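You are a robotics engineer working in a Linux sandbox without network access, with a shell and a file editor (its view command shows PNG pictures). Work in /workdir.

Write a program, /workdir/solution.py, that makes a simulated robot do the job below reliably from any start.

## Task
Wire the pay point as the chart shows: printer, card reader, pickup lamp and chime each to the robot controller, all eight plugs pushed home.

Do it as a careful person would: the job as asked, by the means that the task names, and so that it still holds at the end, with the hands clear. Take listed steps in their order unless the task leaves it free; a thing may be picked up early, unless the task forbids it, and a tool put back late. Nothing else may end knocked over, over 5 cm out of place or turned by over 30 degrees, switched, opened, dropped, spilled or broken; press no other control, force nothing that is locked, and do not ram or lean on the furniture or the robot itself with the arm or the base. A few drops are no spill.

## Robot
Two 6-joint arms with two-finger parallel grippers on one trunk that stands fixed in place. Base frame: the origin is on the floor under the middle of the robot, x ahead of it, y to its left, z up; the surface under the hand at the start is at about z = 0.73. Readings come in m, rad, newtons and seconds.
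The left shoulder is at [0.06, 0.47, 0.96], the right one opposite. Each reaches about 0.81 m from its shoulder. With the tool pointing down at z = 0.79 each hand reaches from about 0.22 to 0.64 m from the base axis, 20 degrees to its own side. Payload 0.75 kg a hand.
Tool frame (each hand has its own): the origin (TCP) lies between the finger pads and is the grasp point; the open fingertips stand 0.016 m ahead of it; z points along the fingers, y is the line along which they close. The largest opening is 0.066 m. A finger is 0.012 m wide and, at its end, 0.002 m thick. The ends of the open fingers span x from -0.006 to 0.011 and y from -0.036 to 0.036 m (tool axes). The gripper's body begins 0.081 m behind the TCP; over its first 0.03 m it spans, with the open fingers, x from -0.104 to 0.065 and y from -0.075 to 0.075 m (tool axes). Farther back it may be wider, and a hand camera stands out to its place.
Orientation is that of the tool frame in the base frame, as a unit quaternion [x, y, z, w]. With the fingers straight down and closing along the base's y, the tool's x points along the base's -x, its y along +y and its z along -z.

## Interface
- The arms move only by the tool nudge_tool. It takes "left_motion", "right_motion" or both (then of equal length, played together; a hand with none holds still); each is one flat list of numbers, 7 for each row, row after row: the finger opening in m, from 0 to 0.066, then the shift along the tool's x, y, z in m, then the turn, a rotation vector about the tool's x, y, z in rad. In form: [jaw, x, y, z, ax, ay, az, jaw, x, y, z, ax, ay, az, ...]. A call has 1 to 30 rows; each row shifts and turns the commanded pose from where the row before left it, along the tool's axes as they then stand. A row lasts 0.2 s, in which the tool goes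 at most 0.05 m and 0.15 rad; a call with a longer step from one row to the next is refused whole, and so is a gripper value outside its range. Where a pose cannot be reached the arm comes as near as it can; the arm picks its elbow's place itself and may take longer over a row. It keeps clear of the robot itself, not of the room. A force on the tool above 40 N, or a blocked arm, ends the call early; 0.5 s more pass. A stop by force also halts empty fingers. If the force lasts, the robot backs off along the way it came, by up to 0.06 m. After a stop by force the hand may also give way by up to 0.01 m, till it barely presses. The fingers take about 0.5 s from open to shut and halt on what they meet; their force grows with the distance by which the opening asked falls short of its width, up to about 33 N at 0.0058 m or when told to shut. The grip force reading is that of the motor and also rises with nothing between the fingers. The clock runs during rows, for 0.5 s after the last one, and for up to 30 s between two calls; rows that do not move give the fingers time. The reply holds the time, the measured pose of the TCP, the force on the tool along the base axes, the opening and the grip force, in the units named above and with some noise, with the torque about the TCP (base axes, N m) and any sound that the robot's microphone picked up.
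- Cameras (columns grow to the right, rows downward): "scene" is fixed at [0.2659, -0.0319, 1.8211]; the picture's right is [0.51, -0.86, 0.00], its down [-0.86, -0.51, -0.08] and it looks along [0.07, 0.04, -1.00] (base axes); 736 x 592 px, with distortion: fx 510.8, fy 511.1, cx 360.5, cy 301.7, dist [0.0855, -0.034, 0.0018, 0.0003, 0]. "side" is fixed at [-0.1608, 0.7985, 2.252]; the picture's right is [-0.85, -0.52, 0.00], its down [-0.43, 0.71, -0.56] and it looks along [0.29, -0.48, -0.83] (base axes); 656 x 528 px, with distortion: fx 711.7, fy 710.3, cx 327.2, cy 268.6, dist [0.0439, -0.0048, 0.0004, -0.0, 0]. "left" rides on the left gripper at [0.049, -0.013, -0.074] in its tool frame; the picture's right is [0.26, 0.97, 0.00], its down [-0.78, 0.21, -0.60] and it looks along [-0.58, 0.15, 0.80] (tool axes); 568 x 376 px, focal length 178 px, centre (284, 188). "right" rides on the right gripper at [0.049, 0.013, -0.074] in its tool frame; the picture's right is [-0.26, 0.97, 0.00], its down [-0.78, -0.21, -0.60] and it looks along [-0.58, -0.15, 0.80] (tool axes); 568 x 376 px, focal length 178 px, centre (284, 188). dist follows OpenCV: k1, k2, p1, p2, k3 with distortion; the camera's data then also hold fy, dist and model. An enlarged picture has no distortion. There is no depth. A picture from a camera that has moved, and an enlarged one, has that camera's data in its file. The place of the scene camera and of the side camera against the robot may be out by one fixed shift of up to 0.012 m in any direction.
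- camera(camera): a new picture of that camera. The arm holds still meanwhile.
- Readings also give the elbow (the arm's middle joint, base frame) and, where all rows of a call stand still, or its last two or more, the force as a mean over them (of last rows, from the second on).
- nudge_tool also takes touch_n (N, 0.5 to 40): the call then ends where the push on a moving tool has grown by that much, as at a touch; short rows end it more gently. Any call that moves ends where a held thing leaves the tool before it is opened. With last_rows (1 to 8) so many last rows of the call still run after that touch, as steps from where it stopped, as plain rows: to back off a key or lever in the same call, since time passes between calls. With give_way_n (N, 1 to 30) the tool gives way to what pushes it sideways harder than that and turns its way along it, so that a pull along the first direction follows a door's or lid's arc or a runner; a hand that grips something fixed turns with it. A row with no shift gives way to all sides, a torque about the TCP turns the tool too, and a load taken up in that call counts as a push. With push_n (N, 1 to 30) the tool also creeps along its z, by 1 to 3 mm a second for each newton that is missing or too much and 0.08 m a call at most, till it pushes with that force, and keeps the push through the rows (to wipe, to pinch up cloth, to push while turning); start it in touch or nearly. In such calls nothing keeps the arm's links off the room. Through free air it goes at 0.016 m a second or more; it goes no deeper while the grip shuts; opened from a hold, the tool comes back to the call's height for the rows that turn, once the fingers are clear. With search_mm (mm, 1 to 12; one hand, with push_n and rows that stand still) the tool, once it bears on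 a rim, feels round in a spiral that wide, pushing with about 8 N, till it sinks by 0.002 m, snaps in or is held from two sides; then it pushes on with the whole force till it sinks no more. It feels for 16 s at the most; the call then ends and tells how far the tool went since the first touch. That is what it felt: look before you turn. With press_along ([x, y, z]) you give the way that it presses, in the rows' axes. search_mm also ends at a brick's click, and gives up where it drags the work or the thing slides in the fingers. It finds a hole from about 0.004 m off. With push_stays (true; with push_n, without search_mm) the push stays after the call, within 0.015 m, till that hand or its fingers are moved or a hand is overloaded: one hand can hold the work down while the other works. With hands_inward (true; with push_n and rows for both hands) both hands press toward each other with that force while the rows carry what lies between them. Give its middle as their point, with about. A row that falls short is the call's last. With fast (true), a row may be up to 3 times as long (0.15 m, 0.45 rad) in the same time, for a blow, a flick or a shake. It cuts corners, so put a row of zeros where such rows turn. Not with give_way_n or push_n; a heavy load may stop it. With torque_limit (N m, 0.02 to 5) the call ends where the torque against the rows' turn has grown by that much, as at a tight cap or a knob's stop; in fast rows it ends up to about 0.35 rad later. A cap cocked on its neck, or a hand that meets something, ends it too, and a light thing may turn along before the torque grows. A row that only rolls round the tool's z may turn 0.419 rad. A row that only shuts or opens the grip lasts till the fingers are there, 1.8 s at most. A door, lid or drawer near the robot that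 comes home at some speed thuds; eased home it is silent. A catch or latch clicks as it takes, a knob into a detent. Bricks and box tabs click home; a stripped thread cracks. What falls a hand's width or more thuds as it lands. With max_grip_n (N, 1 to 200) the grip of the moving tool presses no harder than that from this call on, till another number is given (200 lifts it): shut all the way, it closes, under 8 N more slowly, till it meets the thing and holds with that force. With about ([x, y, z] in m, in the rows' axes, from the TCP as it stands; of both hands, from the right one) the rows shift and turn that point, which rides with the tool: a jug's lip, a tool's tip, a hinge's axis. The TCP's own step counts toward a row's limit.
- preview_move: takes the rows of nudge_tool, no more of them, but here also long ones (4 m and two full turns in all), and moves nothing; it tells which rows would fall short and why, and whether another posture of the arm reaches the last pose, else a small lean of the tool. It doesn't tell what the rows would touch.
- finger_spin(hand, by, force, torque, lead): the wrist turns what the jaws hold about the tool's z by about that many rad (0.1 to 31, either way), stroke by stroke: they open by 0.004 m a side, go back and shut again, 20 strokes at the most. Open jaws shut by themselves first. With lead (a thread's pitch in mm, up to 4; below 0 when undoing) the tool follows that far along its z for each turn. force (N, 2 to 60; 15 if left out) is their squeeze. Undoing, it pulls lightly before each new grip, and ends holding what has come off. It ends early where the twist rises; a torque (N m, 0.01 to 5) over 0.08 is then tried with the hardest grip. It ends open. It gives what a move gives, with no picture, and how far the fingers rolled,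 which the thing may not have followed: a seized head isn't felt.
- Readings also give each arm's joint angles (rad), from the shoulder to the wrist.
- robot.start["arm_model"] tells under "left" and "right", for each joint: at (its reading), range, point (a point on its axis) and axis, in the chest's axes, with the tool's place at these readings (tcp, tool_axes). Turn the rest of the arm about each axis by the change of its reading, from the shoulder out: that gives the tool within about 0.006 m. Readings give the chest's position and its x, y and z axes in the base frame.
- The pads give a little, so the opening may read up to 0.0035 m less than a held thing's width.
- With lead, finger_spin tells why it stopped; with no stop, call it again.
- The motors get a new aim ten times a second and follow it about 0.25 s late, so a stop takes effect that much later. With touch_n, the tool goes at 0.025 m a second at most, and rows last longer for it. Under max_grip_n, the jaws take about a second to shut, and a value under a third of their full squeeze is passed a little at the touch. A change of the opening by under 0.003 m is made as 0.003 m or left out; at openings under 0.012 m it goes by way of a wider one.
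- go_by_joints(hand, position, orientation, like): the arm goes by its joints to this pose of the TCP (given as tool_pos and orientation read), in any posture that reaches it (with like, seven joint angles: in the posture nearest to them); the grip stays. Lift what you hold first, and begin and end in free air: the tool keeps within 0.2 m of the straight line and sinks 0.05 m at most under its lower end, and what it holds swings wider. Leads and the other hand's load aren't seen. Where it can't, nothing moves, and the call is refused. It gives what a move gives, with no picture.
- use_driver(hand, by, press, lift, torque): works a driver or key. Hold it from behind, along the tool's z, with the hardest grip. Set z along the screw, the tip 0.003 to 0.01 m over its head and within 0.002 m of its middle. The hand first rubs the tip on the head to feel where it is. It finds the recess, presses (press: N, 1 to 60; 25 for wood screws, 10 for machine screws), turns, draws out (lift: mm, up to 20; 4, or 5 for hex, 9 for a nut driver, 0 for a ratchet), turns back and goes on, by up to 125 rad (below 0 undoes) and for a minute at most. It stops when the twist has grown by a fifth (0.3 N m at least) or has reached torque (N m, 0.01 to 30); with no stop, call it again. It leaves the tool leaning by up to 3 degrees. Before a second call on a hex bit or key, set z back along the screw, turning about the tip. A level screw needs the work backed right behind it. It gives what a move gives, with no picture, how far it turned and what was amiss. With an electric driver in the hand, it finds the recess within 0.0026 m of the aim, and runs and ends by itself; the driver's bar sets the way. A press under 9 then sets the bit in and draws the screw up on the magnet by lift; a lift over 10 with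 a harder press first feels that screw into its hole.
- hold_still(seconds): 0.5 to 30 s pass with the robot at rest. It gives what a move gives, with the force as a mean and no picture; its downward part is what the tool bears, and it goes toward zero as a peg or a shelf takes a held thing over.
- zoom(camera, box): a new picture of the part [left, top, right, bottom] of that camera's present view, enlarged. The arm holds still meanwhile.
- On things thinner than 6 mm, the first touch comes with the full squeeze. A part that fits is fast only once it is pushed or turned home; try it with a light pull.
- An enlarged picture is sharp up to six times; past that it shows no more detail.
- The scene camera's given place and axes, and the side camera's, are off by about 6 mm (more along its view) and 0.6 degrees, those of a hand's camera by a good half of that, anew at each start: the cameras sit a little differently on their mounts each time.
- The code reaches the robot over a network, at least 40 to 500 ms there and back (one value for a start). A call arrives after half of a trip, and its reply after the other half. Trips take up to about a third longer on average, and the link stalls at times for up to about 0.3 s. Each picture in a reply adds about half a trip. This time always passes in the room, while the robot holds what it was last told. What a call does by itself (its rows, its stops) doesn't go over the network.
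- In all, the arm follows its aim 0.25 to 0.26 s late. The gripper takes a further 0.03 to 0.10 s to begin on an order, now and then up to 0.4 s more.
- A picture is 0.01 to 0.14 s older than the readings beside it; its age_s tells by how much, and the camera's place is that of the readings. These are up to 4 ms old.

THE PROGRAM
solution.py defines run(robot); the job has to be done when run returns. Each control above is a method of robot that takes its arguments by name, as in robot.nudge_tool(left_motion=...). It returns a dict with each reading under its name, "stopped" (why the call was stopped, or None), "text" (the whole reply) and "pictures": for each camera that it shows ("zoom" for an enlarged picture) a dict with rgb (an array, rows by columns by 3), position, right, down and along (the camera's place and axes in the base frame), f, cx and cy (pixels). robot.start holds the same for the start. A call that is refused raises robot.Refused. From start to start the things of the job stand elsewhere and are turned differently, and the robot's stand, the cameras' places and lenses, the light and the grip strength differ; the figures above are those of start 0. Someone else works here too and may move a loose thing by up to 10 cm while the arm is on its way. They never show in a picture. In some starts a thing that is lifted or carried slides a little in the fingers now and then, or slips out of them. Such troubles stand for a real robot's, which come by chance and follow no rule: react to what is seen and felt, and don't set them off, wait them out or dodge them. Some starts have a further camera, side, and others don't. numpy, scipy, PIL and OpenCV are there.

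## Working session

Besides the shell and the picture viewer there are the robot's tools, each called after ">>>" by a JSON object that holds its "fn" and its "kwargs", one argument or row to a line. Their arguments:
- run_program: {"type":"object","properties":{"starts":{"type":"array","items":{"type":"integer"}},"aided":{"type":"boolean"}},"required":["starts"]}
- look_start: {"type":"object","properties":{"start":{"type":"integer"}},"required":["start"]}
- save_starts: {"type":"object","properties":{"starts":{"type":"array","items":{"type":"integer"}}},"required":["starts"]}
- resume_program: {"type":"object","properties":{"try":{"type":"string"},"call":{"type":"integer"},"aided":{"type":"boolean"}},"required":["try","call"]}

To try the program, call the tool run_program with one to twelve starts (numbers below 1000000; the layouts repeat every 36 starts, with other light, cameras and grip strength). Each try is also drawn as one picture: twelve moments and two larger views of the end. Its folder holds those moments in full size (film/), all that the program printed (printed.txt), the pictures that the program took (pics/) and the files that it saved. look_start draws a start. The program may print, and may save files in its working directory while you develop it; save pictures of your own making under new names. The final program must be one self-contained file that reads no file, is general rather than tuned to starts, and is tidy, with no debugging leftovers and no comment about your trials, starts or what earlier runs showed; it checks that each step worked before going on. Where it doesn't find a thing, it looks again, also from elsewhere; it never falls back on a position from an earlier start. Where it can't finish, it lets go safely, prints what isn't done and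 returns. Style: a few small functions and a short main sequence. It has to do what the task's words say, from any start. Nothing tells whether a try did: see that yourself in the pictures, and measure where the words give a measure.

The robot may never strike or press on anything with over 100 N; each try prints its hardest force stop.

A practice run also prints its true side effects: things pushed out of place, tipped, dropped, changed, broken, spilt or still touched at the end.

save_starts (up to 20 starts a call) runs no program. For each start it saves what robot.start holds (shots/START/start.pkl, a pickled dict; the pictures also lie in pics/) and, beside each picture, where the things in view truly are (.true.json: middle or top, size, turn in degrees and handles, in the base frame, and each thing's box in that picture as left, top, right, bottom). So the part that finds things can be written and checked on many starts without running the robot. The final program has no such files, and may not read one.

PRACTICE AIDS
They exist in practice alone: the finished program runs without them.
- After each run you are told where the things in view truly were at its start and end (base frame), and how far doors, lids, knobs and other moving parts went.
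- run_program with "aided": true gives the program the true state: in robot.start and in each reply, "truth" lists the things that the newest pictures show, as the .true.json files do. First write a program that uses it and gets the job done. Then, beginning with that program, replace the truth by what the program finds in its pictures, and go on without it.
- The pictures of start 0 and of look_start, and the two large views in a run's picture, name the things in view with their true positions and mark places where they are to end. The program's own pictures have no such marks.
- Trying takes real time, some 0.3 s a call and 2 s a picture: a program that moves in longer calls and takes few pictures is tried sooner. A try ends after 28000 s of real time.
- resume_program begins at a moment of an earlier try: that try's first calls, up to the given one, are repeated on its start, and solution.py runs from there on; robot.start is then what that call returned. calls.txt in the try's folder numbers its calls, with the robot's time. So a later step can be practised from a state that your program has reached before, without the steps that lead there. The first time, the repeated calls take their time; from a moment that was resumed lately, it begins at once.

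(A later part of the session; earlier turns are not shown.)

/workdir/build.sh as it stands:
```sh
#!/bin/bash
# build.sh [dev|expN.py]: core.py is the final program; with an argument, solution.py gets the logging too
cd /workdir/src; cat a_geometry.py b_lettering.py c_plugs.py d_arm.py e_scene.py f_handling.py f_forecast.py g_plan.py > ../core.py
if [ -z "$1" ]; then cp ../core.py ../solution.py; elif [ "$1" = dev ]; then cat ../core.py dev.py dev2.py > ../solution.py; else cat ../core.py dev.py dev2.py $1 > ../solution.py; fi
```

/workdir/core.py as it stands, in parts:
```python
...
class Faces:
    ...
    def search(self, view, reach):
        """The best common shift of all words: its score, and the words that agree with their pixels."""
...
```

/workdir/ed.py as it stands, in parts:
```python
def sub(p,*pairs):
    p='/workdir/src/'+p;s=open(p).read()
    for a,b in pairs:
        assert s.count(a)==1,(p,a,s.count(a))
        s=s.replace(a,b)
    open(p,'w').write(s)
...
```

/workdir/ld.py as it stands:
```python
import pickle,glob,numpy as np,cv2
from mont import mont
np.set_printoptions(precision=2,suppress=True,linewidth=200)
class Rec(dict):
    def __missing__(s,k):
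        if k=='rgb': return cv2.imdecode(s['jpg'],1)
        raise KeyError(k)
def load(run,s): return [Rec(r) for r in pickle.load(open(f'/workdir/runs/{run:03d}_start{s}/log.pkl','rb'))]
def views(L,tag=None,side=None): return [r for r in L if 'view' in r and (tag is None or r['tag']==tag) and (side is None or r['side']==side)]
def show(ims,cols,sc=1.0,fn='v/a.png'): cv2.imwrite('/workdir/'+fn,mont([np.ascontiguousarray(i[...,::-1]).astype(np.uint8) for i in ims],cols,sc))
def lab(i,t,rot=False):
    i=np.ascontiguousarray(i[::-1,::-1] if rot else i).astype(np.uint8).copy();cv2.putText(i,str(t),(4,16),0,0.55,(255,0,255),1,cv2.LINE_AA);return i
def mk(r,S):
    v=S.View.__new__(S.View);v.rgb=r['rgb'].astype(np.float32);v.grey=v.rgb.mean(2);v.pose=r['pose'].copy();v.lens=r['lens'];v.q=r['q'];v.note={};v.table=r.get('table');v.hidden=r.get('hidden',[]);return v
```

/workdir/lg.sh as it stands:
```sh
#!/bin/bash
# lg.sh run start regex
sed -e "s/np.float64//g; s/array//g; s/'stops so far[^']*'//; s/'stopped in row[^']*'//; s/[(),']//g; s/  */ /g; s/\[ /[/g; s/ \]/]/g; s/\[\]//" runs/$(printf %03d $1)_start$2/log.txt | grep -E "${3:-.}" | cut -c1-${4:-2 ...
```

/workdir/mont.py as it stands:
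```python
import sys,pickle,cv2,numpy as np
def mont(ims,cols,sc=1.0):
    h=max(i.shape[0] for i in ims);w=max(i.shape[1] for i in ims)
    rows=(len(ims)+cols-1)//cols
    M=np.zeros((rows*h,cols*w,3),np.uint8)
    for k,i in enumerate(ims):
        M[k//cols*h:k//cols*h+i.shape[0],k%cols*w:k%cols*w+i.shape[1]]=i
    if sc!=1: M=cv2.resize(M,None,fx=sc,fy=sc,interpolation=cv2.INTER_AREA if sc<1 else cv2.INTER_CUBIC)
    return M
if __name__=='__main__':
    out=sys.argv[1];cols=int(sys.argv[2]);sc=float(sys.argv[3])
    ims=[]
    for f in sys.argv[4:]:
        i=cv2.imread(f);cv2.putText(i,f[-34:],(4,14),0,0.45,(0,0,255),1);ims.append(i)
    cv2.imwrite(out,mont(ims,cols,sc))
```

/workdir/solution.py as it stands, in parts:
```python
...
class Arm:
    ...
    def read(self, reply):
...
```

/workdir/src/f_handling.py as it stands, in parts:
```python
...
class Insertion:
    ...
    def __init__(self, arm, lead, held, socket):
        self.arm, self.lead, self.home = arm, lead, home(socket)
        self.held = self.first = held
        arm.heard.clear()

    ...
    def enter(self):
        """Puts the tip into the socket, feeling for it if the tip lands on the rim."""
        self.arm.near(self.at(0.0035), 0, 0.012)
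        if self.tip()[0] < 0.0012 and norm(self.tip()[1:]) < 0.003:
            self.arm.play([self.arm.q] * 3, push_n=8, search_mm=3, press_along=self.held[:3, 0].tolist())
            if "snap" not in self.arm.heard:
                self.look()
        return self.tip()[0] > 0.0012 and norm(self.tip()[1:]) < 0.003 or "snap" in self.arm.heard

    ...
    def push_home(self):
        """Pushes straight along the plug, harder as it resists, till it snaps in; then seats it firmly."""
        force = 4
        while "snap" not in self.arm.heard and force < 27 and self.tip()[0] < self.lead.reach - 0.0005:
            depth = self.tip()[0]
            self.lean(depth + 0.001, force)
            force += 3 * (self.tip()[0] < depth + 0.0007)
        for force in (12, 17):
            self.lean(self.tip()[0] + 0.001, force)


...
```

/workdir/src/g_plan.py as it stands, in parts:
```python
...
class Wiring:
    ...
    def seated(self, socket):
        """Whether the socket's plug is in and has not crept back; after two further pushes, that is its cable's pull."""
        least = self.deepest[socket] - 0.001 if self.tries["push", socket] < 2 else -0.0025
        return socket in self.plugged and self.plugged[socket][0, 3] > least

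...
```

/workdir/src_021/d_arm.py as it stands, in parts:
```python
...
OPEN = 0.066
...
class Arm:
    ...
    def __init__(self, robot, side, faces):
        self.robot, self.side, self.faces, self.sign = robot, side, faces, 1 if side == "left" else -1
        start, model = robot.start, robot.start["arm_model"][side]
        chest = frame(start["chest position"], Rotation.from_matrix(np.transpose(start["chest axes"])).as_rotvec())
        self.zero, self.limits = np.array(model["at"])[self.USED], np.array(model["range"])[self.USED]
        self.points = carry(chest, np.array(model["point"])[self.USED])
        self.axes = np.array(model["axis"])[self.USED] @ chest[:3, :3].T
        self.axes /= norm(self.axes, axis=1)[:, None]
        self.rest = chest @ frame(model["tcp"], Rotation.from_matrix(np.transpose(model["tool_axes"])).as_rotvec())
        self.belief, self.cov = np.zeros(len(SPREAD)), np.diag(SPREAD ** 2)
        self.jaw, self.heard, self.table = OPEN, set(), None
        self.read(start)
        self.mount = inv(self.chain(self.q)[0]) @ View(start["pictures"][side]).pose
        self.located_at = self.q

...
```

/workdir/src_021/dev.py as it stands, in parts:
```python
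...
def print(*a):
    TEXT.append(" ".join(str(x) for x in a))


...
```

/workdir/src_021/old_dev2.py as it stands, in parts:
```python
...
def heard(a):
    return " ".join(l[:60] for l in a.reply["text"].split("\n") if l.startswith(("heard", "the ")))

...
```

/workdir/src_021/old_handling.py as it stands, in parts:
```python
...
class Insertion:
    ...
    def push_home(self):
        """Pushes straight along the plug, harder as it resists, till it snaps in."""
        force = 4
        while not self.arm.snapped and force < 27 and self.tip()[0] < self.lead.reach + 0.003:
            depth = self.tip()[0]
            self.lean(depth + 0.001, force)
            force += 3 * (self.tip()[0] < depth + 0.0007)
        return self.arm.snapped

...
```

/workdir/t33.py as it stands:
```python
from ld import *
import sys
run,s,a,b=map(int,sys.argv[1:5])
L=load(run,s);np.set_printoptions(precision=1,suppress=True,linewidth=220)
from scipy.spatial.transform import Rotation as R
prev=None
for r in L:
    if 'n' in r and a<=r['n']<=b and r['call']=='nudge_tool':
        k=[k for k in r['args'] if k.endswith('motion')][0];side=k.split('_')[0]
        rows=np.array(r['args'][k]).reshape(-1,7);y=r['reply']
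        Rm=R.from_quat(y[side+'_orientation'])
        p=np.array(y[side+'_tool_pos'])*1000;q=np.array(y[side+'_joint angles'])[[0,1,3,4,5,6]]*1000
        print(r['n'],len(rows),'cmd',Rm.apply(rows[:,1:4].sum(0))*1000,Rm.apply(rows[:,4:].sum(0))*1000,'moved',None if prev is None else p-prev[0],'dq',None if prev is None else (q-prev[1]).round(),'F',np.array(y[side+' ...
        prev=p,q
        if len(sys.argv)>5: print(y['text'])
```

View /workdir/v/b.png

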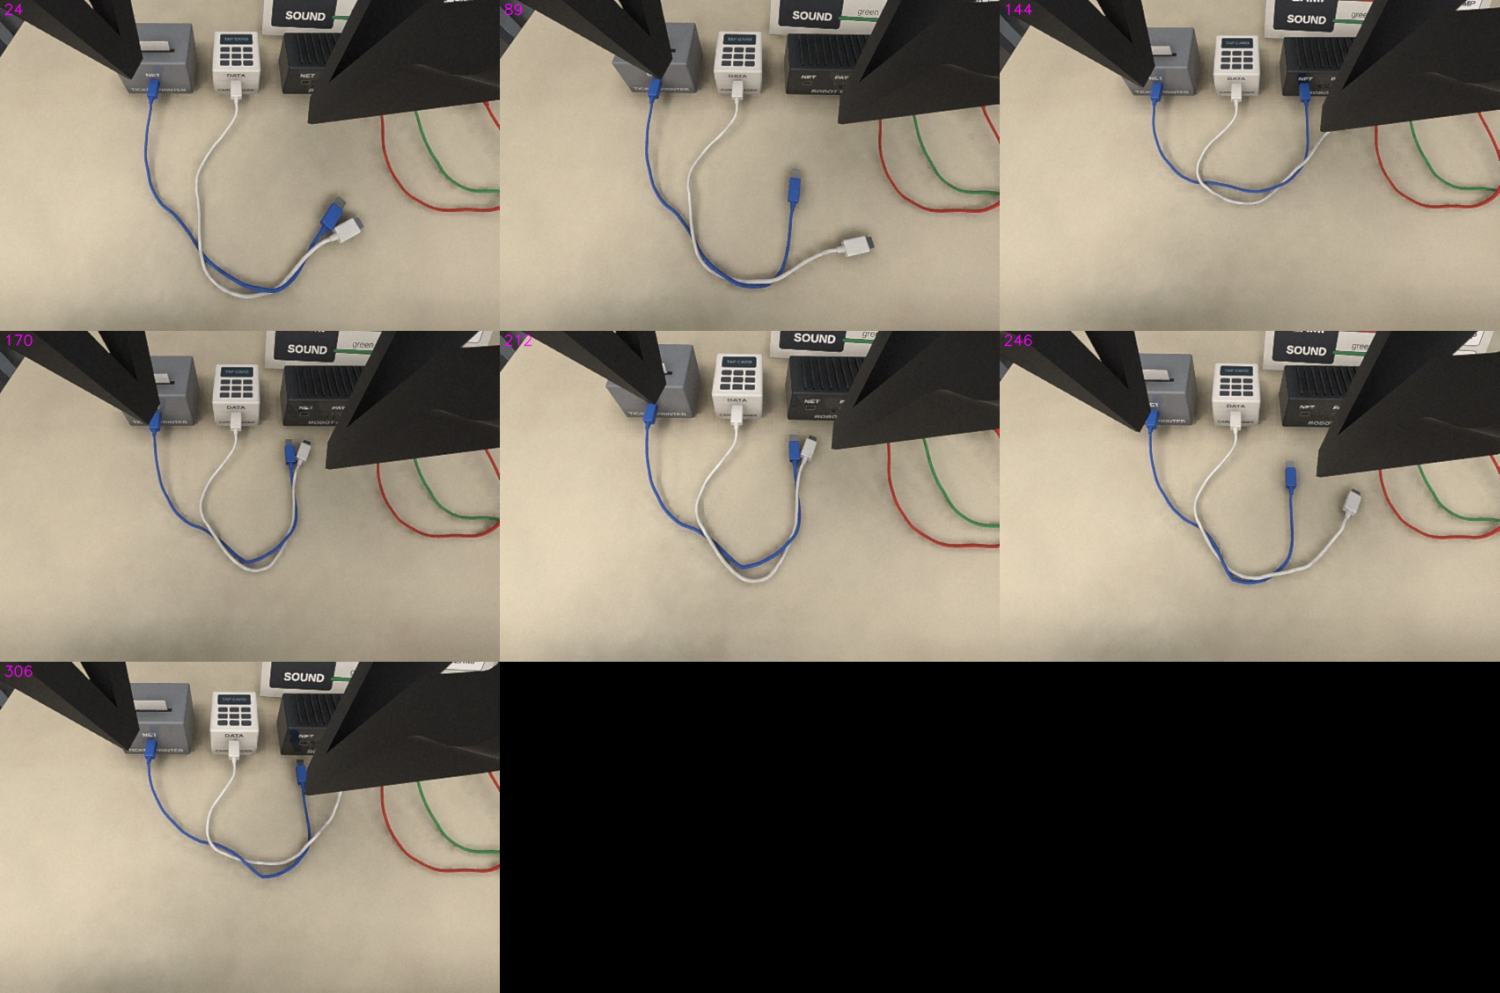

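```bash
cd /workdir && ./lg.sh 23 182 '.' 150 | sed -n '/SURVEY n150/,/push_again/p' | grep -v locate; python - <<'E'
import re,glob,collections
W=collections.defaultdict(list)
for f in sorted(glob.glob('runs/0[12]*/log.txt')):
    if int(f[5:8])<15: continue
    t=False
    for l in open(f):
        if l.startswith('DRAW'): sock=' '.join(l.split()[1:3])
        if l.startswith('====='): t='tug' in l
        m=re.search(r'pinched.* w ([\d.]+)',l)
        if m and t: W[sock].append(float(m.group(1)))
for k,v in W.items(): print(k,sorted(v))
E
python t33.py 23 182 620 634; grep -l "pop" runs/01[5-9]*/log.txt runs/02*/log.txt
```

```text
SURVEY n150 b: g: w:-45 -11 -73 r:
PILE r>g w>b w>r rest 0.00
DRAW controller PAY -45 -11 -73
===== tug n150 t1394 left -159 141 120 [-0.04 0. 0.]
 pinched n157 miss [2.31 0.36 0.12] w 2.8 grip 28.4
 HEARD 161 nudge_tool [heard: pop]
 unbent n166 F [1.14 -0.44 -0.12]
 fit 180 blue 0.00 [0. 0. 0. 0. 0. 0.]
 fit 184 blue 0.00 [0. 0. 0. 0. 0. 0.]
 INSPECT n184 controller NET None
 fit 187 blue 0.99 [1.2 -0.4 0.2 23.8 -50.8 92.5]
 INSPECT n187 printer NET [-0.8 -0.4 0.2 23.8 -50.8 92.5]
SURVEY n187 b:-41 104 5C g: w:-38 75 -23C r:
PILE r>g w>b rest 2.00
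===== push_again n187 t1485 left blue 0 323 5 printer NET tilt 22 q [0.5 0.59 1.74 -0.44 0.48 0.73]
controller LAMP [2.0, 2.2, 2.2, 2.3, 2.4, 2.4, 2.4, 2.4, 2.4, 2.4, 2.5, 2.5, 2.5, 2.5, 2.5, 2.5, 2.6, 2.7, 2.7, 2.7, 2.8, 2.9, 3.0, 11.5]
lamp POWER [2.2, 2.3, 2.7, 2.7, 2.7, 2.7, 2.7, 2.9, 3.0]
controller NET [1.8, 1.9, 1.9, 2.1, 2.2, 2.3, 2.4, 2.8, 2.9, 2.9, 2.9, 3.2, 3.2, 3.2, 4.2, 4.6]
printer NET [3.0]
controller PAY [0.0, 1.7, 1.8, 1.8, 1.9, 2.2, 2.2, 2.4, 2.6, 2.7, 2.7, 2.7, 2.7, 2.8, 2.8, 2.8, 2.8, 3.0, 3.2, 9.4, 11.0]
controller SOUND [1.5, 1.6]
reader DATA [1.9, 2.6, 3.1]
chime IN [1.9, 2.2, 2.6, 2.6, 2.7, 2.7, 2.7, 2.7, 2.9]
runs/018_start156/log.txt
runs/019_start177/log.txt
runs/023_start182/log.txt
```

```bash
cd /workdir && cat src/a_geometry.py; cut -c1-220 src/b_lettering.py; ./build.sh; python -m pyflakes solution.py 2>&1 | head; awk 'length>135' solution.py | cut -c1-160 | wc -l; wc solution.py
```

```text
"""Wires the pay point: each lead joins one device to the robot controller.

The hand cameras find their own place from the devices' lettering, and the plugs by colour and outline.
Step by step, the plug that is least in the way of the other leads is drawn clear, laid down nearer
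its socket, or pushed home and inspected.

All places are in the row's frame: its origin is on the table under the middle of the
controller's face, x runs into the faces, y to the left and z up.
"""
from collections import Counter
from contextlib import suppress
from functools import lru_cache, partial
from itertools import permutations

import cv2
import numpy as np
from numpy.linalg import inv, norm
from PIL import Image, ImageDraw, ImageFont
from scipy.optimize import least_squares
from scipy.spatial.transform import Rotation

MM = 0.001
X, Y, Z = np.eye(3)


class Trouble(Exception):
    """A step did not work."""


# ---------------------------------------------------------------- geometry

def frame(shift=(0, 0, 0), turn=(0, 0, 0)):
    pose = np.eye(4)
    pose[:3, :3], pose[:3, 3] = cv2.Rodrigues(np.array(turn, float))[0], shift
    return pose


def offset(six):
    return frame(six[:3], six[3:])


def step(a, b):
    """Shift and turn that lead from pose a to pose b, in a's axes."""
    rel = inv(a) @ b
    return np.r_[rel[:3, 3], Rotation.from_matrix(rel[:3, :3]).as_rotvec()]


def carry(pose, points):
    return np.asarray(points) @ pose[:3, :3].T + pose[:3, 3]


def estimate(errors, mean, cov, guess=None):
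    """Updates a Gaussian belief by errors that are given in standard deviations, some of them wild."""
    root = np.linalg.cholesky(cov)

    def residuals(u):
        e = errors(mean + root @ u)
        return np.r_[np.sign(e) * np.sqrt(4 * np.log1p(e * e / 4)), u]

    first = np.zeros(len(mean)) if guess is None else np.linalg.solve(root, guess - mean)
    fit = least_squares(residuals, first, xtol=1e-5, ftol=1e-4, max_nfev=40)
    return mean + root @ fit.x, root @ inv(fit.jac.T @ fit.jac) @ root.T


class View:
    """A picture with the pose of its camera."""

    def __init__(self, picture):
        self.rgb = picture["rgb"].astype(np.float32)
        self.grey = self.rgb.mean(2)
        axes = Rotation.from_matrix(np.transpose([picture[k] for k in ("right", "down", "along")]))
        self.pose = frame(picture["position"], axes.as_rotvec())
        self.lens = np.array([[picture["f"], 0, picture["cx"]], [0, picture["f"], picture["cy"]], [0, 0, 1.0]])
        self.hidden = []

    def project(self, points, pose=None):
        rays = carry(inv(self.pose if pose is None else pose), points) @ self.lens.T
        return rays[..., :2] / np.maximum(rays[..., 2:], 1e-6)

    def sees(self, points):
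        pixels = self.project(points)
        return ((pixels > 0) & (pixels < np.subtract(self.grey.shape[::-1], 1))).all(-1)

    def flatten(self, image, corner, across, down, size, border=cv2.BORDER_CONSTANT):
        """The image as it lies on a plane, with the given steps from pixel to pixel."""
        warp = self.lens @ self.pose[:3, :3].T @ np.c_[across, down, corner - self.pose[:3, 3]]
        return cv2.warpPerspective(image, warp, size, flags=cv2.INTER_LINEAR | cv2.WARP_INVERSE_MAP, borderMode=border)


def sample(image, pixels):
    pixels = pixels.astype(np.float32)
    return cv2.remap(image, pixels[..., 0], pixels[..., 1], cv2.INTER_LINEAR, borderMode=cv2.BORDER_REPLICATE)


def outline(view, corners, pose, count):
    """Points along the silhouette of a convex solid, and their outward directions in the picture."""
    pixels = view.project(carry(pose, corners))
    hull = cv2.convexHull(pixels.astype(np.float32), returnPoints=False)[:, 0]
    hull = np.r_[hull, hull[0]]
    sides = np.diff(pixels[hull], axis=0)
    run = np.r_[0, np.cumsum(norm(sides, axis=1))]
    at = (np.arange(count) + 0.5) / count * run[-1]
    along = sides[np.searchsorted(run, at) - 1]
    points = np.transpose([np.interp(at, run, c) for c in corners[hull].T])
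    return points, np.c_[along[:, 1], -along[:, 0]] / norm(along, axis=1)[:, None]


def strongest(scores, steps):
    """Along each line of scores, the place of the highest and its value (0 at a line's end)."""
    rows, top = np.arange(len(scores)), np.clip(scores.argmax(1), 1, len(steps) - 2)
    a, b, c = (scores[rows, top + i] for i in (-1, 0, 1))
    return steps[top] + np.clip(summit(a, b, c), -1, 1) * (steps[1] - steps[0]), b * ((b >= a) & (b >= c))


# ---------------------------------------------------------------- the devices' faces

# Text, its middle (y, z) and letter height in mm, and its ink: light (1) or dark (-1).
LABELS = [("TICKET PRINTER", 324.05, 15.65, 7.83, 1), ("NET", 323.7, 60.4, 7.82, 1),
          ("CARD READER", 191.3, 15.65, 5.76, -1), ("DATA", 191.2, 60.35, 7.85, -1),
          ("ROBOT CONTROLLER", 0, 15.7, 8.54, 1), ("NET", 78.45, 60.45, 7.82, 1), ("PAY", 26.1, 60.3, 7.82, 1),
          ("LAMP", -26.2, 60.45, 7.82, 1), ("SOUND", -78.1, 60.45, 7.54, 1),
          ("PICKUP LAMP", -191.2, 15.65, 6.22, 1), ("POWER", -191.3, 60.35, 7.13, 1),
          ("CHIME", -317.15, 15.65, 8.56, 1), ("IN", -317.15, 60.4, 7.85, 1)]
# Advance, left edge and right edge of the letters, and kerning, where a capital is 1409 high.
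TYPE = dict(A=(1479, 51, 1425), B=(1479, 137, 1386), C=(1479, 84, 1423), D=(1479, 137, 1393), E=(1366, 137, 1286),
            H=(1479, 137, 1341), I=(569, 137, 432), K=(1479, 137, 1460), L=(1251, 137, 1188), M=(1706, 137, 1569),
            N=(1479, 137, 1341), O=(1593, 84, 1507), P=(1366, 137, 1296), R=(1479, 137, 1437), S=(1366, 59, 1286),
            T=(1251, 23, 1229), U=(1479, 123, 1353), W=(1933, 2, 1931), Y=(1366, 35, 1333))
KERNING = dict(AT=-152, TA=-152, PA=-152, AY=-188)
# Place along the row, width and height (0 if round) in mm, and how light the rim and the inside look.
SOCKETS = {"printer NET": (323.8, 13.2, 9.6, 1, -0.6), "reader DATA": (191.2, 13.4, 5.8, 0, -1),
           "controller NET": (78.6, 13.2, 9.6, 1, 0), "controller PAY": (26.2, 13.6, 6.1, 1, 0),
           "controller LAMP": (-26.2, 7.1, 0, 1, 0), "controller SOUND": (-78.6, 5.1, 0, 1, 0),
           "lamp POWER": (-191.3, 7.1, 0, 1, 0), "chime IN": (-317.2, 5.1, 0, 1, -0.6)}
SOCKET_HEIGHT = 42


def set_type(text, middle, height):
    """Each letter of a label with its middle and width."""
    pen, spans = 0, []
    for i, letter in enumerate(text):
        advance, left, right = TYPE.get(letter, (569, 0, 0))
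        if right:
            spans.append((letter, pen + left, pen + right))
        pen += advance + KERNING.get(text[i:i + 2], 0)
    scale, centre = height / 1409, (spans[0][1] + spans[-1][2]) / 2
    return [(letter, middle - ((a + b) / 2 - centre) * scale, (b - a) * scale) for letter, a, b in spans]


def glyph(letter):
    sheet = Image.new("L", (400, 400))
    ImageDraw.Draw(sheet).text((60, 60), letter, 255, ImageFont.load_default(200), stroke_width=5, stroke_fill=255)
    return cv2.GaussianBlur(np.pad(np.asarray(sheet.crop(sheet.getbbox()), np.float32) / 255, 8), (0, 0), 1.5)


class Faces:
    """A drawing of the lettering and the sockets, by which a camera finds its place."""
    GRAIN, LEFT, TOP = 0.2, 400, 79

    def __init__(self):
        y, z = np.meshgrid(self.LEFT - np.arange(4000) * self.GRAIN, self.TOP - np.arange(400) * self.GRAIN)
        self.drawing, self.marks, self.words = np.zeros(y.shape, np.float32), [], []
        for text, middle, level, height, ink in LABELS:
            letters = set_type(text, middle, height)
            for letter, at, width in letters:
                self.draw(glyph(letter) * ink, at, level, width, height * (1.03 if letter in "COS" else 1))
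                self.marks.append((at, level, width + 1.6, height + 2.4))
            for part in np.array_split(np.array([l[1:] for l in letters]), max(1, round(len(letters) / 4))):
                left, right = part[0] @ [1, 0.5], part[-1] @ [1, -0.5]
                self.words.append(((left + right) / 2, level, left - right + 3, height + 5))
        for at, width, height, rim, inside in SOCKETS.values():
            dy, dz = abs(y - at), abs(z - SOCKET_HEIGHT)
            out = np.maximum(dy - width / 2, dz - height / 2) if height else np.hypot(dy, dz) - width / 2
            self.drawing += rim * np.clip((0.45 - abs(out)) / self.GRAIN, 0, 1)
            self.drawing += inside * np.clip((0.1 - 0.3 * rim - out) / self.GRAIN, 0, 1)
            self.marks.append((at, SOCKET_HEIGHT, width + 3, (height or width) + 3))

    def draw(self, shape, y, z, width, height):
        size = np.array(shape.shape[::-1])
        scale = np.array([width, height]) / self.GRAIN / (size - 16)
        corner = np.array([self.LEFT - y, self.TOP - z]) / self.GRAIN - scale * (size - 1) / 2
        self.drawing += cv2.warpAffine(shape, np.c_[np.diag(scale), corner], self.drawing.shape[::-1])

    def likeness(self, view, mark, reach, grain):
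        """How like a mark the picture is at each shift within reach (mm) of its expected place."""
        y, z, width, height = mark
        centre = np.array([0, y, z]) * MM
        half, room = (np.array([width, height]) / 2 / grain).astype(int), (np.array(reach) / grain).astype(int) + 1
        detail = norm(view.project(centre + [Y * MM, Z * MM]) - view.project(centre), axis=1)
        blur = np.clip(np.hypot(0.7 / (detail + 1e-6), grain / 2), 0, 2) / self.GRAIN
        size = (2 * half * grain / self.GRAIN).astype(int) + 25
        patch = cv2.getRectSubPix(self.drawing, size, ((self.LEFT - y) / self.GRAIN, (self.TOP - z) / self.GRAIN))
        patch, scale = cv2.GaussianBlur(patch, (0, 0), blur[0], sigmaY=blur[1]), grain / self.GRAIN
        patch = cv2.warpAffine(patch, np.c_[np.eye(2) * scale, (size - 1) / 2 - scale * half], 2 * half + 1,
                               flags=cv2.INTER_LINEAR | cv2.WARP_INVERSE_MAP)
        seen = view.flatten(view.grey, centre + np.r_[0, half + room] * grain * MM, -Y * grain * MM, -Z * grain * MM,
                            2 * (half + room) + 1)
        grit = np.random.default_rng(0).normal(0, 1.5, seen.shape).astype(np.float32)
        return cv2.matchTemplate(seen + grit * (grain > 0.5), patch, cv2.TM_CCOEFF_NORMED)

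    def search(self, view, reach):
        """The best common shift of all words: its score, and the words that agree with their pixels."""
        words = [w for w in self.words if abs(w[0] * MM - view.pose[1, 3]) < 0.45]
        maps = [self.likeness(view, word, reach, 0.8) for word in words]
        votes = sum(cv2.dilate(np.maximum(m - 0.5, 0) ** 2, np.ones((13, 13))) for m in maps)
        _, score, _, best = cv2.minMaxLoc(cv2.blur(votes, (7, 7)))
        corner, found = np.maximum(np.array(best) - 10, 0), []
        for (y, z, _, _), like in zip(words, maps):
            _, value, _, at = cv2.minMaxLoc(like[corner[1]:corner[1] + 21, corner[0]:corner[0] + 21])
            shift = (corner + at - np.array(like.shape[::-1]) // 2) * 0.8
            if value > 0.6:
                found.append([0, y * MM, z * MM, *view.project(np.r_[0, [y, z] - shift] * MM)])
        return score, np.array(found)

    def match(self, view, reach):
        """The letters and sockets that show near their expected places, with their pixels."""
        grain, found, covered = max(0.2, reach / 8), [], shade(view, view.hidden)
        for y, z, width, height in self.marks:
            corners = np.array([[0, y + a * width, z + b * height] for a in (-.45, .45) for b in (-.45, .45)]) * MM
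            if view.sees(corners).all() and not sample(covered, view.project(corners)[None]).any():
                value, shift = peak(self.likeness(view, (y, z, width, height), (reach, reach), grain))
                if value > 0.7:
                    found.append([0, y * MM, z * MM, *view.project(np.r_[0, [y, z] - shift * grain] * MM)])
        return np.array(found)


def summit(a, b, c):
    """Where a parabola through three even samples tops out, from the middle one."""
    return 0.5 * (a - c) / np.minimum(a - 2 * b + c, -1e-9)


def peak(like):
    """A map's highest value and its place from the map's middle."""
    _, value, _, (i, j) = cv2.minMaxLoc(like)
    if not (0 < i < like.shape[1] - 1 and 0 < j < like.shape[0] - 1):
        return 0, np.zeros(2)
    place = [i + summit(*like[j, i - 1:i + 2]), j + summit(*like[j - 1:j + 2, i])]
    return value, place - np.array(like.shape[::-1]) // 2
python3.13: No module named pyflakes
3
 1356  8939 69263 solution.py
```

```bash
cd /workdir && python - <<'E'
from ed import *
sub('g_plan.py',('has not crept back; after two further pushes, that is its cable\'s pull.','has not crept back; a little play is left be after two further pushes.'.replace('left be','accepted')))
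E
./build.sh; python - <<'E'
import re,ast
s=open('/workdir/solution.py').read();t=ast.parse(s)
names=set()
for n in ast.walk(t):
    if isinstance(n,(ast.FunctionDef,ast.ClassDef)): names.add(n.name)
    if isinstance(n,ast.Name) and isinstance(n.ctx,ast.Store) and n.id.isupper(): names.add(n.id)
    if isinstance(n,ast.Attribute) and isinstance(n.ctx,ast.Store): names.add(n.attr)
    if isinstance(n,ast.alias): names.add(n.asname or n.name)
print('unused:',[n for n in names if len(re.findall(r'\b%s\b'%re.escape(n),s))<2])
print([l for l in s.split('\n') if re.search(r'\bopen\(|pickle|truth|imwrite|np\.load|print\(',l)])
E
grep -n '"pop"' solution.py
```

```text
unused: []
['            print(f"Starting over with this step: {trouble}.")', '        print(f"Nothing is wired: {trouble}.")', '    print(f"Not plugged in: {\', \'.join(wiring.missing())}." if wiring.missing() else "All eight plugs are home.")']
502:            self.heard.update(sound for sound in ("snap", "pop") if sound in self.reply["text"])
```

```bash
cd /workdir && grep -n "heard" src/d_arm.py src/f_handling.py src/g_plan.py && python - <<'E'
from ed import *
sub('d_arm.py',('self.jaw, self.heard, self.table = OPEN, set(), None','self.jaw, self.snapped, self.table = OPEN, False, None'),
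('''self.heard.update(sound for sound in ("snap", "pop") if sound in self.reply["text"])''','''self.snapped |= "snap" in self.reply["text"]'''))
sub('f_handling.py',('arm.heard.clear()','arm.snapped = False'),
('            if "snap" not in self.arm.heard:','            if not self.arm.snapped:'),
('or "snap" in self.arm.heard','or self.arm.snapped'),
('while "snap" not in self.arm.heard and','while not self.arm.snapped and'))
E
./build.sh; grep -n "heard\|snapped" solution.py; python -c "import solution"; md5sum solution.py
```

```text
src/d_arm.py:67:        self.jaw, self.heard, self.table = OPEN, set(), None
src/d_arm.py:141:            self.heard.update(sound for sound in ("snap", "pop") if sound in self.reply["text"])
src/f_handling.py:147:        arm.heard.clear()
src/f_handling.py:191:            if "snap" not in self.arm.heard:
src/f_handling.py:193:        return self.tip()[0] > 0.0012 and norm(self.tip()[1:]) < 0.003 or "snap" in self.arm.heard
src/f_handling.py:201:        while "snap" not in self.arm.heard and force < 27 and self.tip()[0] < self.lead.reach - 0.0005:
428:        self.jaw, self.snapped, self.table = OPEN, False, None
502:            self.snapped |= "snap" in self.reply["text"]
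889:        arm.snapped = False
933:            if not self.arm.snapped:
935:        return self.tip()[0] > 0.0012 and norm(self.tip()[1:]) < 0.003 or self.arm.snapped
943:        while not self.arm.snapped and force < 27 and self.tip()[0] < self.lead.reach - 0.0005:
3e7331290f63889424f840fee9e8936d  solution.py
```

>>> {"fn": "run_program", "kwargs": {
  "starts": [326,361,399,444,489,532,573,606]
}}

```text
start 326: the program ran to its end; ended at 3775 s after 1767 calls; force stops 0; side effects: none; picture: runs/024_start326/film.png
truly, at the start (base frame, m): blue lead middle [0.331, 0.105, 0.734]; blue plug middle [0.38, -0.027, 0.737], turned -124.0 degrees; blue plug middle [0.471, 0.11, 0.737], turned -124.0 degrees; white lead middle [0.241, 0.157, 0.733]; white plug middle [0.363, 0.092, 0.736], turned -83.0 degrees; white plug middle [0.34, 0.254, 0.736], turned -82.0 degrees; red lead middle [0.422, -0.458, 0.733]; red plug middle [0.504, -0.345, 0.736], turned -72.0 degrees; red plug middle [0.554, -0.501, 0.736], turned -72.0 degrees; green lead middle [0.311, -0.176, 0.733]; green plug middle [0.407, -0.074, 0.736], turned -79.0 degrees; green plug middle [0.438, -0.235, 0.736], turned -79.0 degrees
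truly, at the end (base frame, m): blue lead middle [0.424, 0.141, 0.748]; blue plug middle [0.526, 0.028, 0.772], turned -90.0 degrees; blue plug middle [0.526, 0.272, 0.772], turned -90.0 degrees; white lead middle [0.359, 0.104, 0.743]; white plug middle [0.267, -0.047, 0.739], turned -166.0 degrees; white plug middle [0.524, 0.14, 0.772], turned -90.0 degrees; red lead middle [0.416, -0.161, 0.749]; red plug middle [0.525, -0.076, 0.772], turned -90.0 degrees; red plug middle [0.525, -0.24, 0.772], turned -90.0 degrees; green lead middle [0.424, -0.246, 0.748]; green plug middle [0.527, -0.128, 0.772], turned -90.0 degrees; green plug middle [0.527, -0.365, 0.772], turned -90.0 degrees
his step: something is under the left fingers.
Starting over with this step: something is under the left fingers.
Starting over with this step: the white plug is not where it was seen.
Starting over with this step: the white plug is not where it was seen.
Starting over with this step: the fingers do not hold the cable alone.
Starting over with this step: the fingers do not hold the cable alone.
Starting over with this step: the white plug is not where it was seen.
Starting over with this step: the white plug is not where it was seen.
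Starting over with this step: the fingers do not hold the cable alone.
Starting over with this step: the white plug is not where it was seen.
Starting over with this step: the fingers do not hold the white plug alone.
Starting over with this step: the fingers do not hold the white plug alone.
Starting over with this step: the fingers do not hold the cable alone.
Starting over with this step: the fingers do not hold the white plug alone.
Starting over with this step: the fingers do not hold the cable alone.
Starting over with this step: the fingers do not hold the white plug alone.
Starting over with this step: the fingers do not hold the white plug alone.
Starting over with this step: the fingers do not hold the cable alone.
Starting over with this step: the white plug is not where it was seen.
Starting over with this step: the fingers do not hold the white plug alone.
Starting over with this step: the fingers do not hold the white plug alone.
Starting over with this step: the fingers do not hold the white plug alone.
Starting over with this step: the white plug is not where it was seen.
Starting over with this step: the fingers do not hold the white plug alone.
Starting over with this step: the fingers do not hold the white plug alone.
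Starting over with this step: the fingers do not hold the white plug alone.
Starting over with this step: the white plug is not where it was seen.
Starting over with this step: the fingers do not hold the white plug alone.
Starting over with this step: the fingers do not hold the white plug alone.
Starting over with this step: the fingers do not hold the white plug alone.
Starting over with this step: the fingers do not hold the white plug alone.
Starting over with this step: the fingers do not hold the white plug alone.
Starting over with this step: the fingers do not hold the white plug alone.
Starting over with this step: something is under the right fingers.
Not plugged in: controller PAY.

start 361: the program ran to its end; ended at 1308 s after 641 calls; force stops 0; side effects: none; picture: runs/024_start361/film.png
truly, at the start (base frame, m): blue lead middle [0.402, 0.011, 0.733]; blue plug middle [0.502, -0.075, 0.737], turned -93.0 degrees; blue plug middle [0.511, 0.089, 0.737], turned -93.0 degrees; white lead middle [0.355, 0.365, 0.733]; white plug middle [0.397, 0.233, 0.736], turned -126.0 degrees; white plug middle [0.493, 0.366, 0.736], turned -126.0 degrees; red lead middle [0.289, -0.31, 0.733]; red plug middle [0.379, -0.205, 0.736], turned -77.0 degrees; red plug middle [0.416, -0.365, 0.736], turned -77.0 degrees; green lead middle [0.29, -0.072, 0.733]; green plug middle [0.36, 0.049, 0.736], turned -66.0 degrees; green plug middle [0.428, -0.1, 0.736], turned -66.0 degrees
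truly, at the end (base frame, m): blue lead middle [0.432, 0.145, 0.747]; blue plug middle [0.526, 0.028, 0.772], turned -90.0 degrees; blue plug middle [0.526, 0.272, 0.772], turned -90.0 degrees; white lead middle [0.415, 0.06, 0.749]; white plug middle [0.524, -0.024, 0.772], turned -90.0 degrees; white plug middle [0.524, 0.14, 0.772], turned -90.0 degrees; red lead middle [0.422, -0.19, 0.75]; red plug middle [0.525, -0.076, 0.772], turned -90.0 degrees; red plug middle [0.525, -0.24, 0.772], turned -90.0 degrees; green lead middle [0.427, -0.228, 0.753]; green plug middle [0.527, -0.128, 0.772], turned -90.0 degrees; green plug middle [0.527, -0.365, 0.772], turned -90.0 degrees
All eight plugs are home.

start 399: the program ran to its end; ended at 1330 s after 671 calls; force stops 0; side effects: none; picture: runs/024_start399/film.png
truly, at the start (base frame, m): blue lead middle [0.364, 0.023, 0.733]; blue plug middle [0.49, -0.037, 0.737], turned -80.0 degrees; blue plug middle [0.461, 0.124, 0.737], turned -80.0 degrees; white lead middle [0.311, 0.278, 0.733]; white plug middle [0.433, 0.213, 0.736], turned -82.0 degrees; white plug middle [0.409, 0.376, 0.736], turned -82.0 degrees; red lead middle [0.48, -0.356, 0.733]; red plug middle [0.607, -0.299, 0.736], turned -99.0 degrees; red plug middle [0.572, -0.459, 0.736], turned -103.0 degrees; green lead middle [0.319, -0.182, 0.733]; green plug middle [0.434, -0.101, 0.736], turned -90.0 degrees; green plug middle [0.433, -0.265, 0.736], turned -90.0 degrees
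truly, at the end (base frame, m): blue lead middle [0.425, 0.15, 0.748]; blue plug middle [0.527, 0.028, 0.772], turned -90.0 degrees; blue plug middle [0.527, 0.272, 0.772], turned -90.0 degrees; white lead middle [0.416, 0.059, 0.749]; white plug middle [0.524, -0.024, 0.772], turned -90.0 degrees; white plug middle [0.524, 0.14, 0.772], turned -90.0 degrees; red lead middle [0.415, -0.16, 0.749]; red plug middle [0.525, -0.076, 0.772], turned -90.0 degrees; red plug middle [0.525, -0.24, 0.772], turned -91.0 degrees; green lead middle [0.424, -0.246, 0.748]; green plug middle [0.527, -0.128, 0.772], turned -90.0 degrees; green plug middle [0.527, -0.365, 0.772], turned -90.0 degrees
Starting over with this step: the right hand was stopped: stopped in row 5 (right hand): the held thing left the tool; the commanded pose is now the measured one.
All eight plugs are home.

start 444: the program ran to its end; ended at 1255 s after 626 calls; force stops 0; side effects: none; picture: runs/024_start444/film.png
truly, at the start (base frame, m): blue lead middle [0.307, -0.012, 0.733]; blue plug middle [0.375, -0.134, 0.737], turned -115.0 degrees; blue plug middle [0.444, 0.014, 0.737], turned -115.0 degrees; white lead middle [0.367, 0.2, 0.733]; white plug middle [0.486, 0.13, 0.736], turned -84.0 degrees; white plug middle [0.47, 0.293, 0.736], turned -84.0 degrees; red lead middle [0.373, -0.49, 0.733]; red plug middle [0.503, -0.442, 0.736], turned -106.0 degrees; red plug middle [0.458, -0.6, 0.736], turned -106.0 degrees; green lead middle [0.384, -0.294, 0.733]; green plug middle [0.501, -0.217, 0.736], turned -92.0 degrees; green plug middle [0.495, -0.381, 0.736], turned -92.0 degrees
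truly, at the end (base frame, m): blue lead middle [0.425, 0.049, 0.748]; blue plug middle [0.526, -0.072, 0.772], turned -90.0 degrees; blue plug middle [0.527, 0.172, 0.772], turned -90.0 degrees; white lead middle [0.416, -0.041, 0.749]; white plug middle [0.524, -0.124, 0.772], turned -90.0 degrees; white plug middle [0.525, 0.04, 0.772], turned -90.0 degrees; red lead middle [0.415, -0.26, 0.749]; red plug middle [0.525, -0.176, 0.772], turned -90.0 degrees; red plug middle [0.525, -0.34, 0.772], turned -91.0 degrees; green lead middle [0.423, -0.346, 0.748]; green plug middle [0.527, -0.228, 0.772], turned -89.0 degrees; green plug middle [0.527, -0.465, 0.772], turned -90.0 degrees
All eight plugs are home.

start 489: the program ran to its end; ended at 1520 s after 728 calls; force stops 0; side effects: none; picture: runs/024_start489/film.png
truly, at the start (base frame, m): blue lead middle [0.301, -0.016, 0.733]; blue plug middle [0.4, -0.121, 0.737], turned -99.0 degrees; blue plug middle [0.424, 0.048, 0.737], turned -99.0 degrees; white lead middle [0.41, 0.318, 0.733]; white plug middle [0.482, 0.2, 0.736], turned -112.0 degrees; white plug middle [0.544, 0.351, 0.736], turned -112.0 degrees; red lead middle [0.425, -0.208, 0.733]; red plug middle [0.562, -0.181, 0.736], turned -115.0 degrees; red plug middle [0.491, -0.329, 0.736], turned -116.0 degrees; green lead middle [0.334, -0.194, 0.734]; green plug middle [0.41, -0.071, 0.736], turned -64.0 degrees; green plug middle [0.467, -0.224, 0.736], turned -68.0 degrees
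truly, at the end (base frame, m): blue lead middle [0.425, 0.149, 0.748]; blue plug middle [0.527, 0.028, 0.772], turned -90.0 degrees; blue plug middle [0.526, 0.272, 0.772], turned -89.0 degrees; white lead middle [0.415, 0.063, 0.748]; white plug middle [0.524, -0.024, 0.771], turned -90.0 degrees; white plug middle [0.524, 0.14, 0.772], turned -90.0 degrees; red lead middle [0.416, -0.156, 0.748]; red plug middle [0.525, -0.076, 0.772], turned -90.0 degrees; red plug middle [0.525, -0.24, 0.772], turned -91.0 degrees; green lead middle [0.423, -0.245, 0.748]; green plug middle [0.526, -0.128, 0.772], turned -90.0 degrees; green plug middle [0.527, -0.365, 0.772], turned -90.0 degrees
All eight plugs are home.

start 532: the program ran to its end; ended at 1392 s after 648 calls; force stops 0; side effects: none; picture: runs/024_start532/film.png
truly, at the start (base frame, m): blue lead middle [0.374, 0.0, 0.733]; blue plug middle [0.5, -0.061, 0.737], turned -80.0 degrees; blue plug middle [0.471, 0.1, 0.737], turned -80.0 degrees; white lead middle [0.294, 0.261, 0.733]; white plug middle [0.421, 0.206, 0.736], turned -77.0 degrees; white plug middle [0.384, 0.366, 0.736], turned -77.0 degrees; red lead middle [0.416, -0.298, 0.733]; red plug middle [0.556, -0.297, 0.736], turned -124.0 degrees; red plug middle [0.46, -0.429, 0.736], turned -125.0 degrees; green lead middle [0.323, -0.193, 0.733]; green plug middle [0.423, -0.093, 0.736], turned -80.0 degrees; green plug middle [0.45, -0.276, 0.736], turned -93.0 degrees
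truly, at the end (base frame, m): blue lead middle [0.425, 0.15, 0.748]; blue plug middle [0.526, 0.028, 0.772], turned -91.0 degrees; blue plug middle [0.527, 0.272, 0.772], turned -90.0 degrees; white lead middle [0.416, 0.059, 0.749]; white plug middle [0.525, -0.024, 0.772], turned -90.0 degrees; white plug middle [0.525, 0.14, 0.772], turned -90.0 degrees; red lead middle [0.414, -0.169, 0.748]; red plug middle [0.525, -0.076, 0.771], turned -90.0 degrees; red plug middle [0.525, -0.24, 0.772], turned -90.0 degrees; green lead middle [0.452, -0.199, 0.76]; green plug middle [0.527, -0.128, 0.772], turned -90.0 degrees; green plug middle [0.527, -0.364, 0.772], turned -92.0 degrees
All eight plugs are home.

start 573: the program ran to its end; ended at 1270 s after 601 calls; force stops 0; side effects: none; picture: runs/024_start573/film.png
truly, at the start (base frame, m): blue lead middle [0.321, 0.01, 0.733]; blue plug middle [0.455, -0.034, 0.737], turned -72.0 degrees; blue plug middle [0.405, 0.122, 0.737], turned -72.0 degrees; white lead middle [0.358, 0.404, 0.733]; white plug middle [0.454, 0.304, 0.736], turned -100.0 degrees; white plug middle [0.482, 0.466, 0.736], turned -100.0 degrees; red lead middle [0.395, -0.371, 0.733]; red plug middle [0.436, -0.239, 0.736], turned -53.0 degrees; red plug middle [0.534, -0.37, 0.736], turned -53.0 degrees; green lead middle [0.364, -0.09, 0.733]; green plug middle [0.444, 0.027, 0.736], turned -70.0 degrees; green plug middle [0.5, -0.127, 0.736], turned -70.0 degrees
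truly, at the end (base frame, m): blue lead middle [0.424, 0.249, 0.752]; blue plug middle [0.527, 0.128, 0.772], turned -90.0 degrees; blue plug middle [0.527, 0.372, 0.772], turned -90.0 degrees; white lead middle [0.416, 0.162, 0.748]; white plug middle [0.524, 0.076, 0.772], turned -90.0 degrees; white plug middle [0.524, 0.24, 0.772], turned -90.0 degrees; red lead middle [0.415, -0.061, 0.748]; red plug middle [0.525, 0.024, 0.772], turned -90.0 degrees; red plug middle [0.525, -0.14, 0.772], turned -90.0 degrees; green lead middle [0.424, -0.146, 0.748]; green plug middle [0.527, -0.028, 0.772], turned -90.0 degrees; green plug middle [0.527, -0.265, 0.772], turned -90.0 degrees
All eight plugs are home.

start 606: the program ran to its end; ended at 1660 s after 751 calls; force stops 0; side effects: none; picture: runs/024_start606/film.png
truly, at the start (base frame, m): blue lead middle [0.328, 0.048, 0.734]; blue plug middle [0.436, -0.042, 0.737], turned -94.0 degrees; blue plug middle [0.447, 0.122, 0.737], turned -94.0 degrees; white lead middle [0.324, 0.309, 0.733]; white plug middle [0.421, 0.21, 0.736], turned -99.0 degrees; white plug middle [0.447, 0.372, 0.736], turned -99.0 degrees; red lead middle [0.437, -0.414, 0.733]; red plug middle [0.507, -0.295, 0.736], turned -67.0 degrees; red plug middle [0.572, -0.446, 0.736], turned -67.0 degrees; green lead middle [0.344, -0.032, 0.733]; green plug middle [0.475, 0.018, 0.736], turned -105.0 degrees; green plug middle [0.433, -0.14, 0.736], turned -105.0 degrees
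truly, at the end (base frame, m): blue lead middle [0.425, 0.142, 0.747]; blue plug middle [0.526, 0.028, 0.772], turned -90.0 degrees; blue plug middle [0.526, 0.272, 0.772], turned -90.0 degrees; white lead middle [0.427, 0.086, 0.75]; white plug middle [0.524, -0.024, 0.771], turned -90.0 degrees; white plug middle [0.524, 0.14, 0.772], turned -90.0 degrees; red lead middle [0.424, -0.17, 0.748]; red plug middle [0.525, -0.076, 0.772], turned -90.0 degrees; red plug middle [0.525, -0.24, 0.772], turned -90.0 degrees; green lead middle [0.423, -0.244, 0.751]; green plug middle [0.527, -0.128, 0.772], turned -90.0 degrees; green plug middle [0.527, -0.365, 0.772], turned -90.0 degrees
All eight plugs are home.
```

```bash
cd /workdir; cat runs/024_start326/printed.txt | cut -c1-110 | head -12; ls runs/024_start326/pics | wc -l; ls runs/024_start326/pics | head -8; ls runs/024_start326/pics | tail -4; head -5 runs/024_start326/calls.txt
```

```text
Starting over with this step: something is under the left fingers.
Starting over with this step: something is under the left fingers.
Starting over with this step: the white plug is not where it was seen.
Starting over with this step: the white plug is not where it was seen.
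Starting over with this step: the fingers do not hold the cable alone.
Starting over with this step: the fingers do not hold the cable alone.
Starting over with this step: the white plug is not where it was seen.
Starting over with this step: the white plug is not where it was seen.
Starting over with this step: the fingers do not hold the cable alone.
Starting over with this step: the white plug is not where it was seen.
Starting over with this step: the fingers do not hold the white plug alone.
Starting over with this step: the fingers do not hold the white plug alone.
996
000_left.json
000_left.png
000_right.json
000_right.png
000_scene.json
000_scene.png
000_side.json
000_side.png
996_zoom.json
996_zoom.png
999_zoom.json
999_zoom.png
1 5.0 s nudge_tool
2 8.4 s nudge_tool
3 9.7 s nudge_tool
4 9.9 s zoom
5 15.4 s nudge_tool
```

View /workdir/runs/024_start326/film.png

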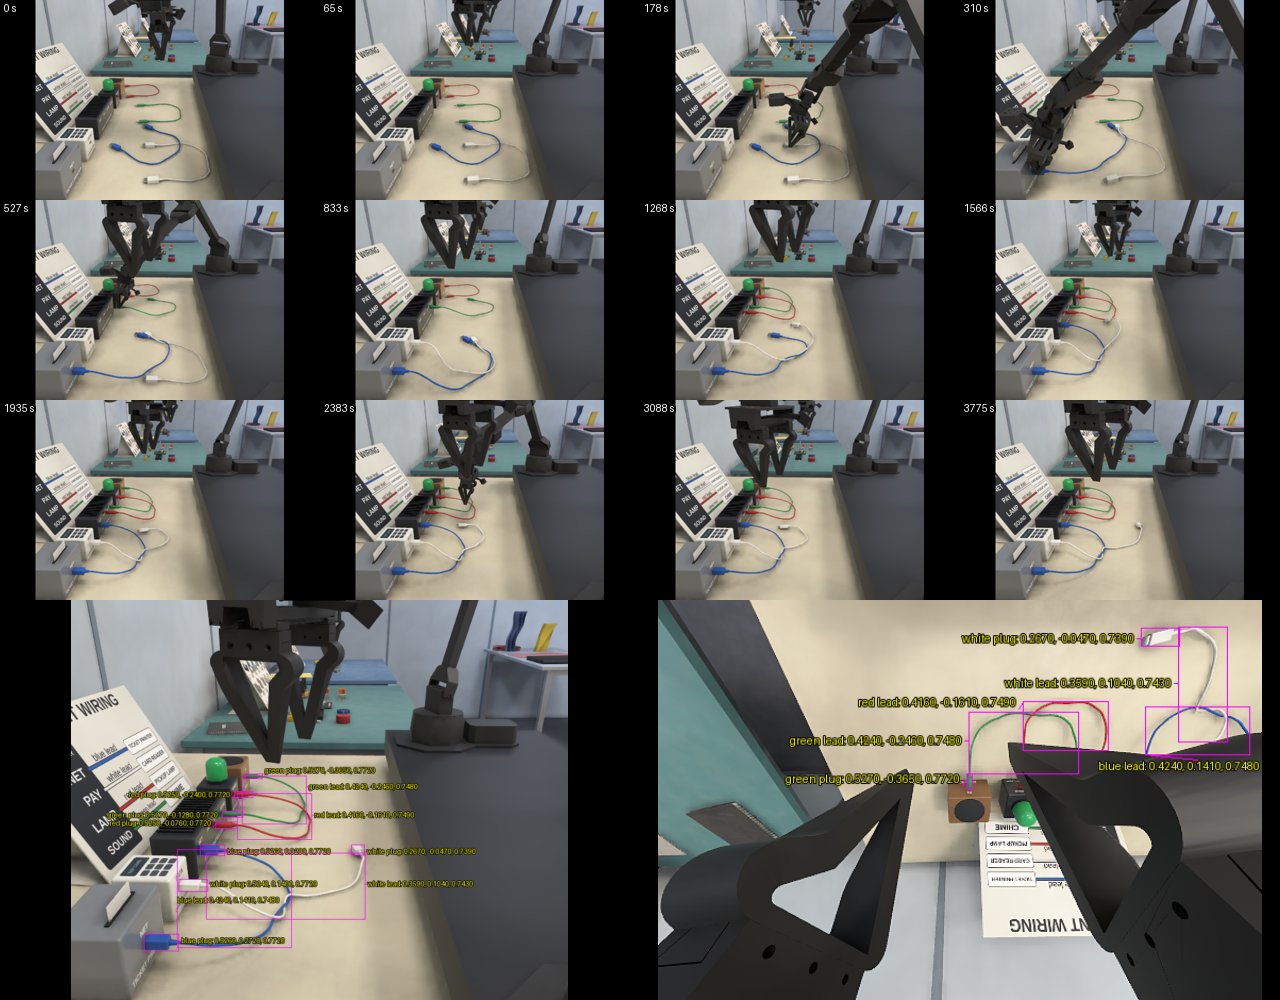

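```bash
cd /workdir && cat > t34.py <<'E'
# t34.py run start kind a b cols : pictures of a run without logs (kind: survey|close)
import sys,glob,json,cv2,numpy as np
from ld import show,lab
run,s,kind,a,b,cols=sys.argv[1:7];every=int(sys.argv[7]) if len(sys.argv)>7 else 1
fs=sorted(glob.glob(f'runs/{int(run):03d}_start{s}/pics/*_zoom.json'),key=lambda f:int(f.split('/')[-1].split('_')[0]))
ims=[]
for f in fs:
    n=int(f.split('/')[-1].split('_')[0]);j=json.load(open(f))
    if not int(a)<=n<=int(b): continue
    F=j['f'] if 'f' in j else j.get('fx');z=j['position'][2];y=j['position'][1]
    if (kind=='survey' and z>1.1 and 0<y<0.25) or (kind=='close' and F>560): ims.append(lab(cv2.imread(f[:-4]+'png')[...,::-1],n,1))
print(len(ims));ims=ims[::every][:int(cols)*5];show(ims,int(cols),min(1,1600/568/int(cols)))
E
cat runs/024_start326/pics/996_zoom.json | head -c 600; python t34.py 24 326 survey 0 1100 5 1; cp v/a.png v/b.png; python t34.py 24 326 close 560 1767 5 4
```

```text
{"position": [0.3003, 0.4075, 1.1595], "right": [0.059, 0.9975, 0.0408], "down": [0.7639, -0.0715, 0.6414], "along": [0.6427, -0.0066, -0.7661], "f": 319.2, "cx": 316.4, "cy": 327.3, "age_s": 0.025}32
74
```

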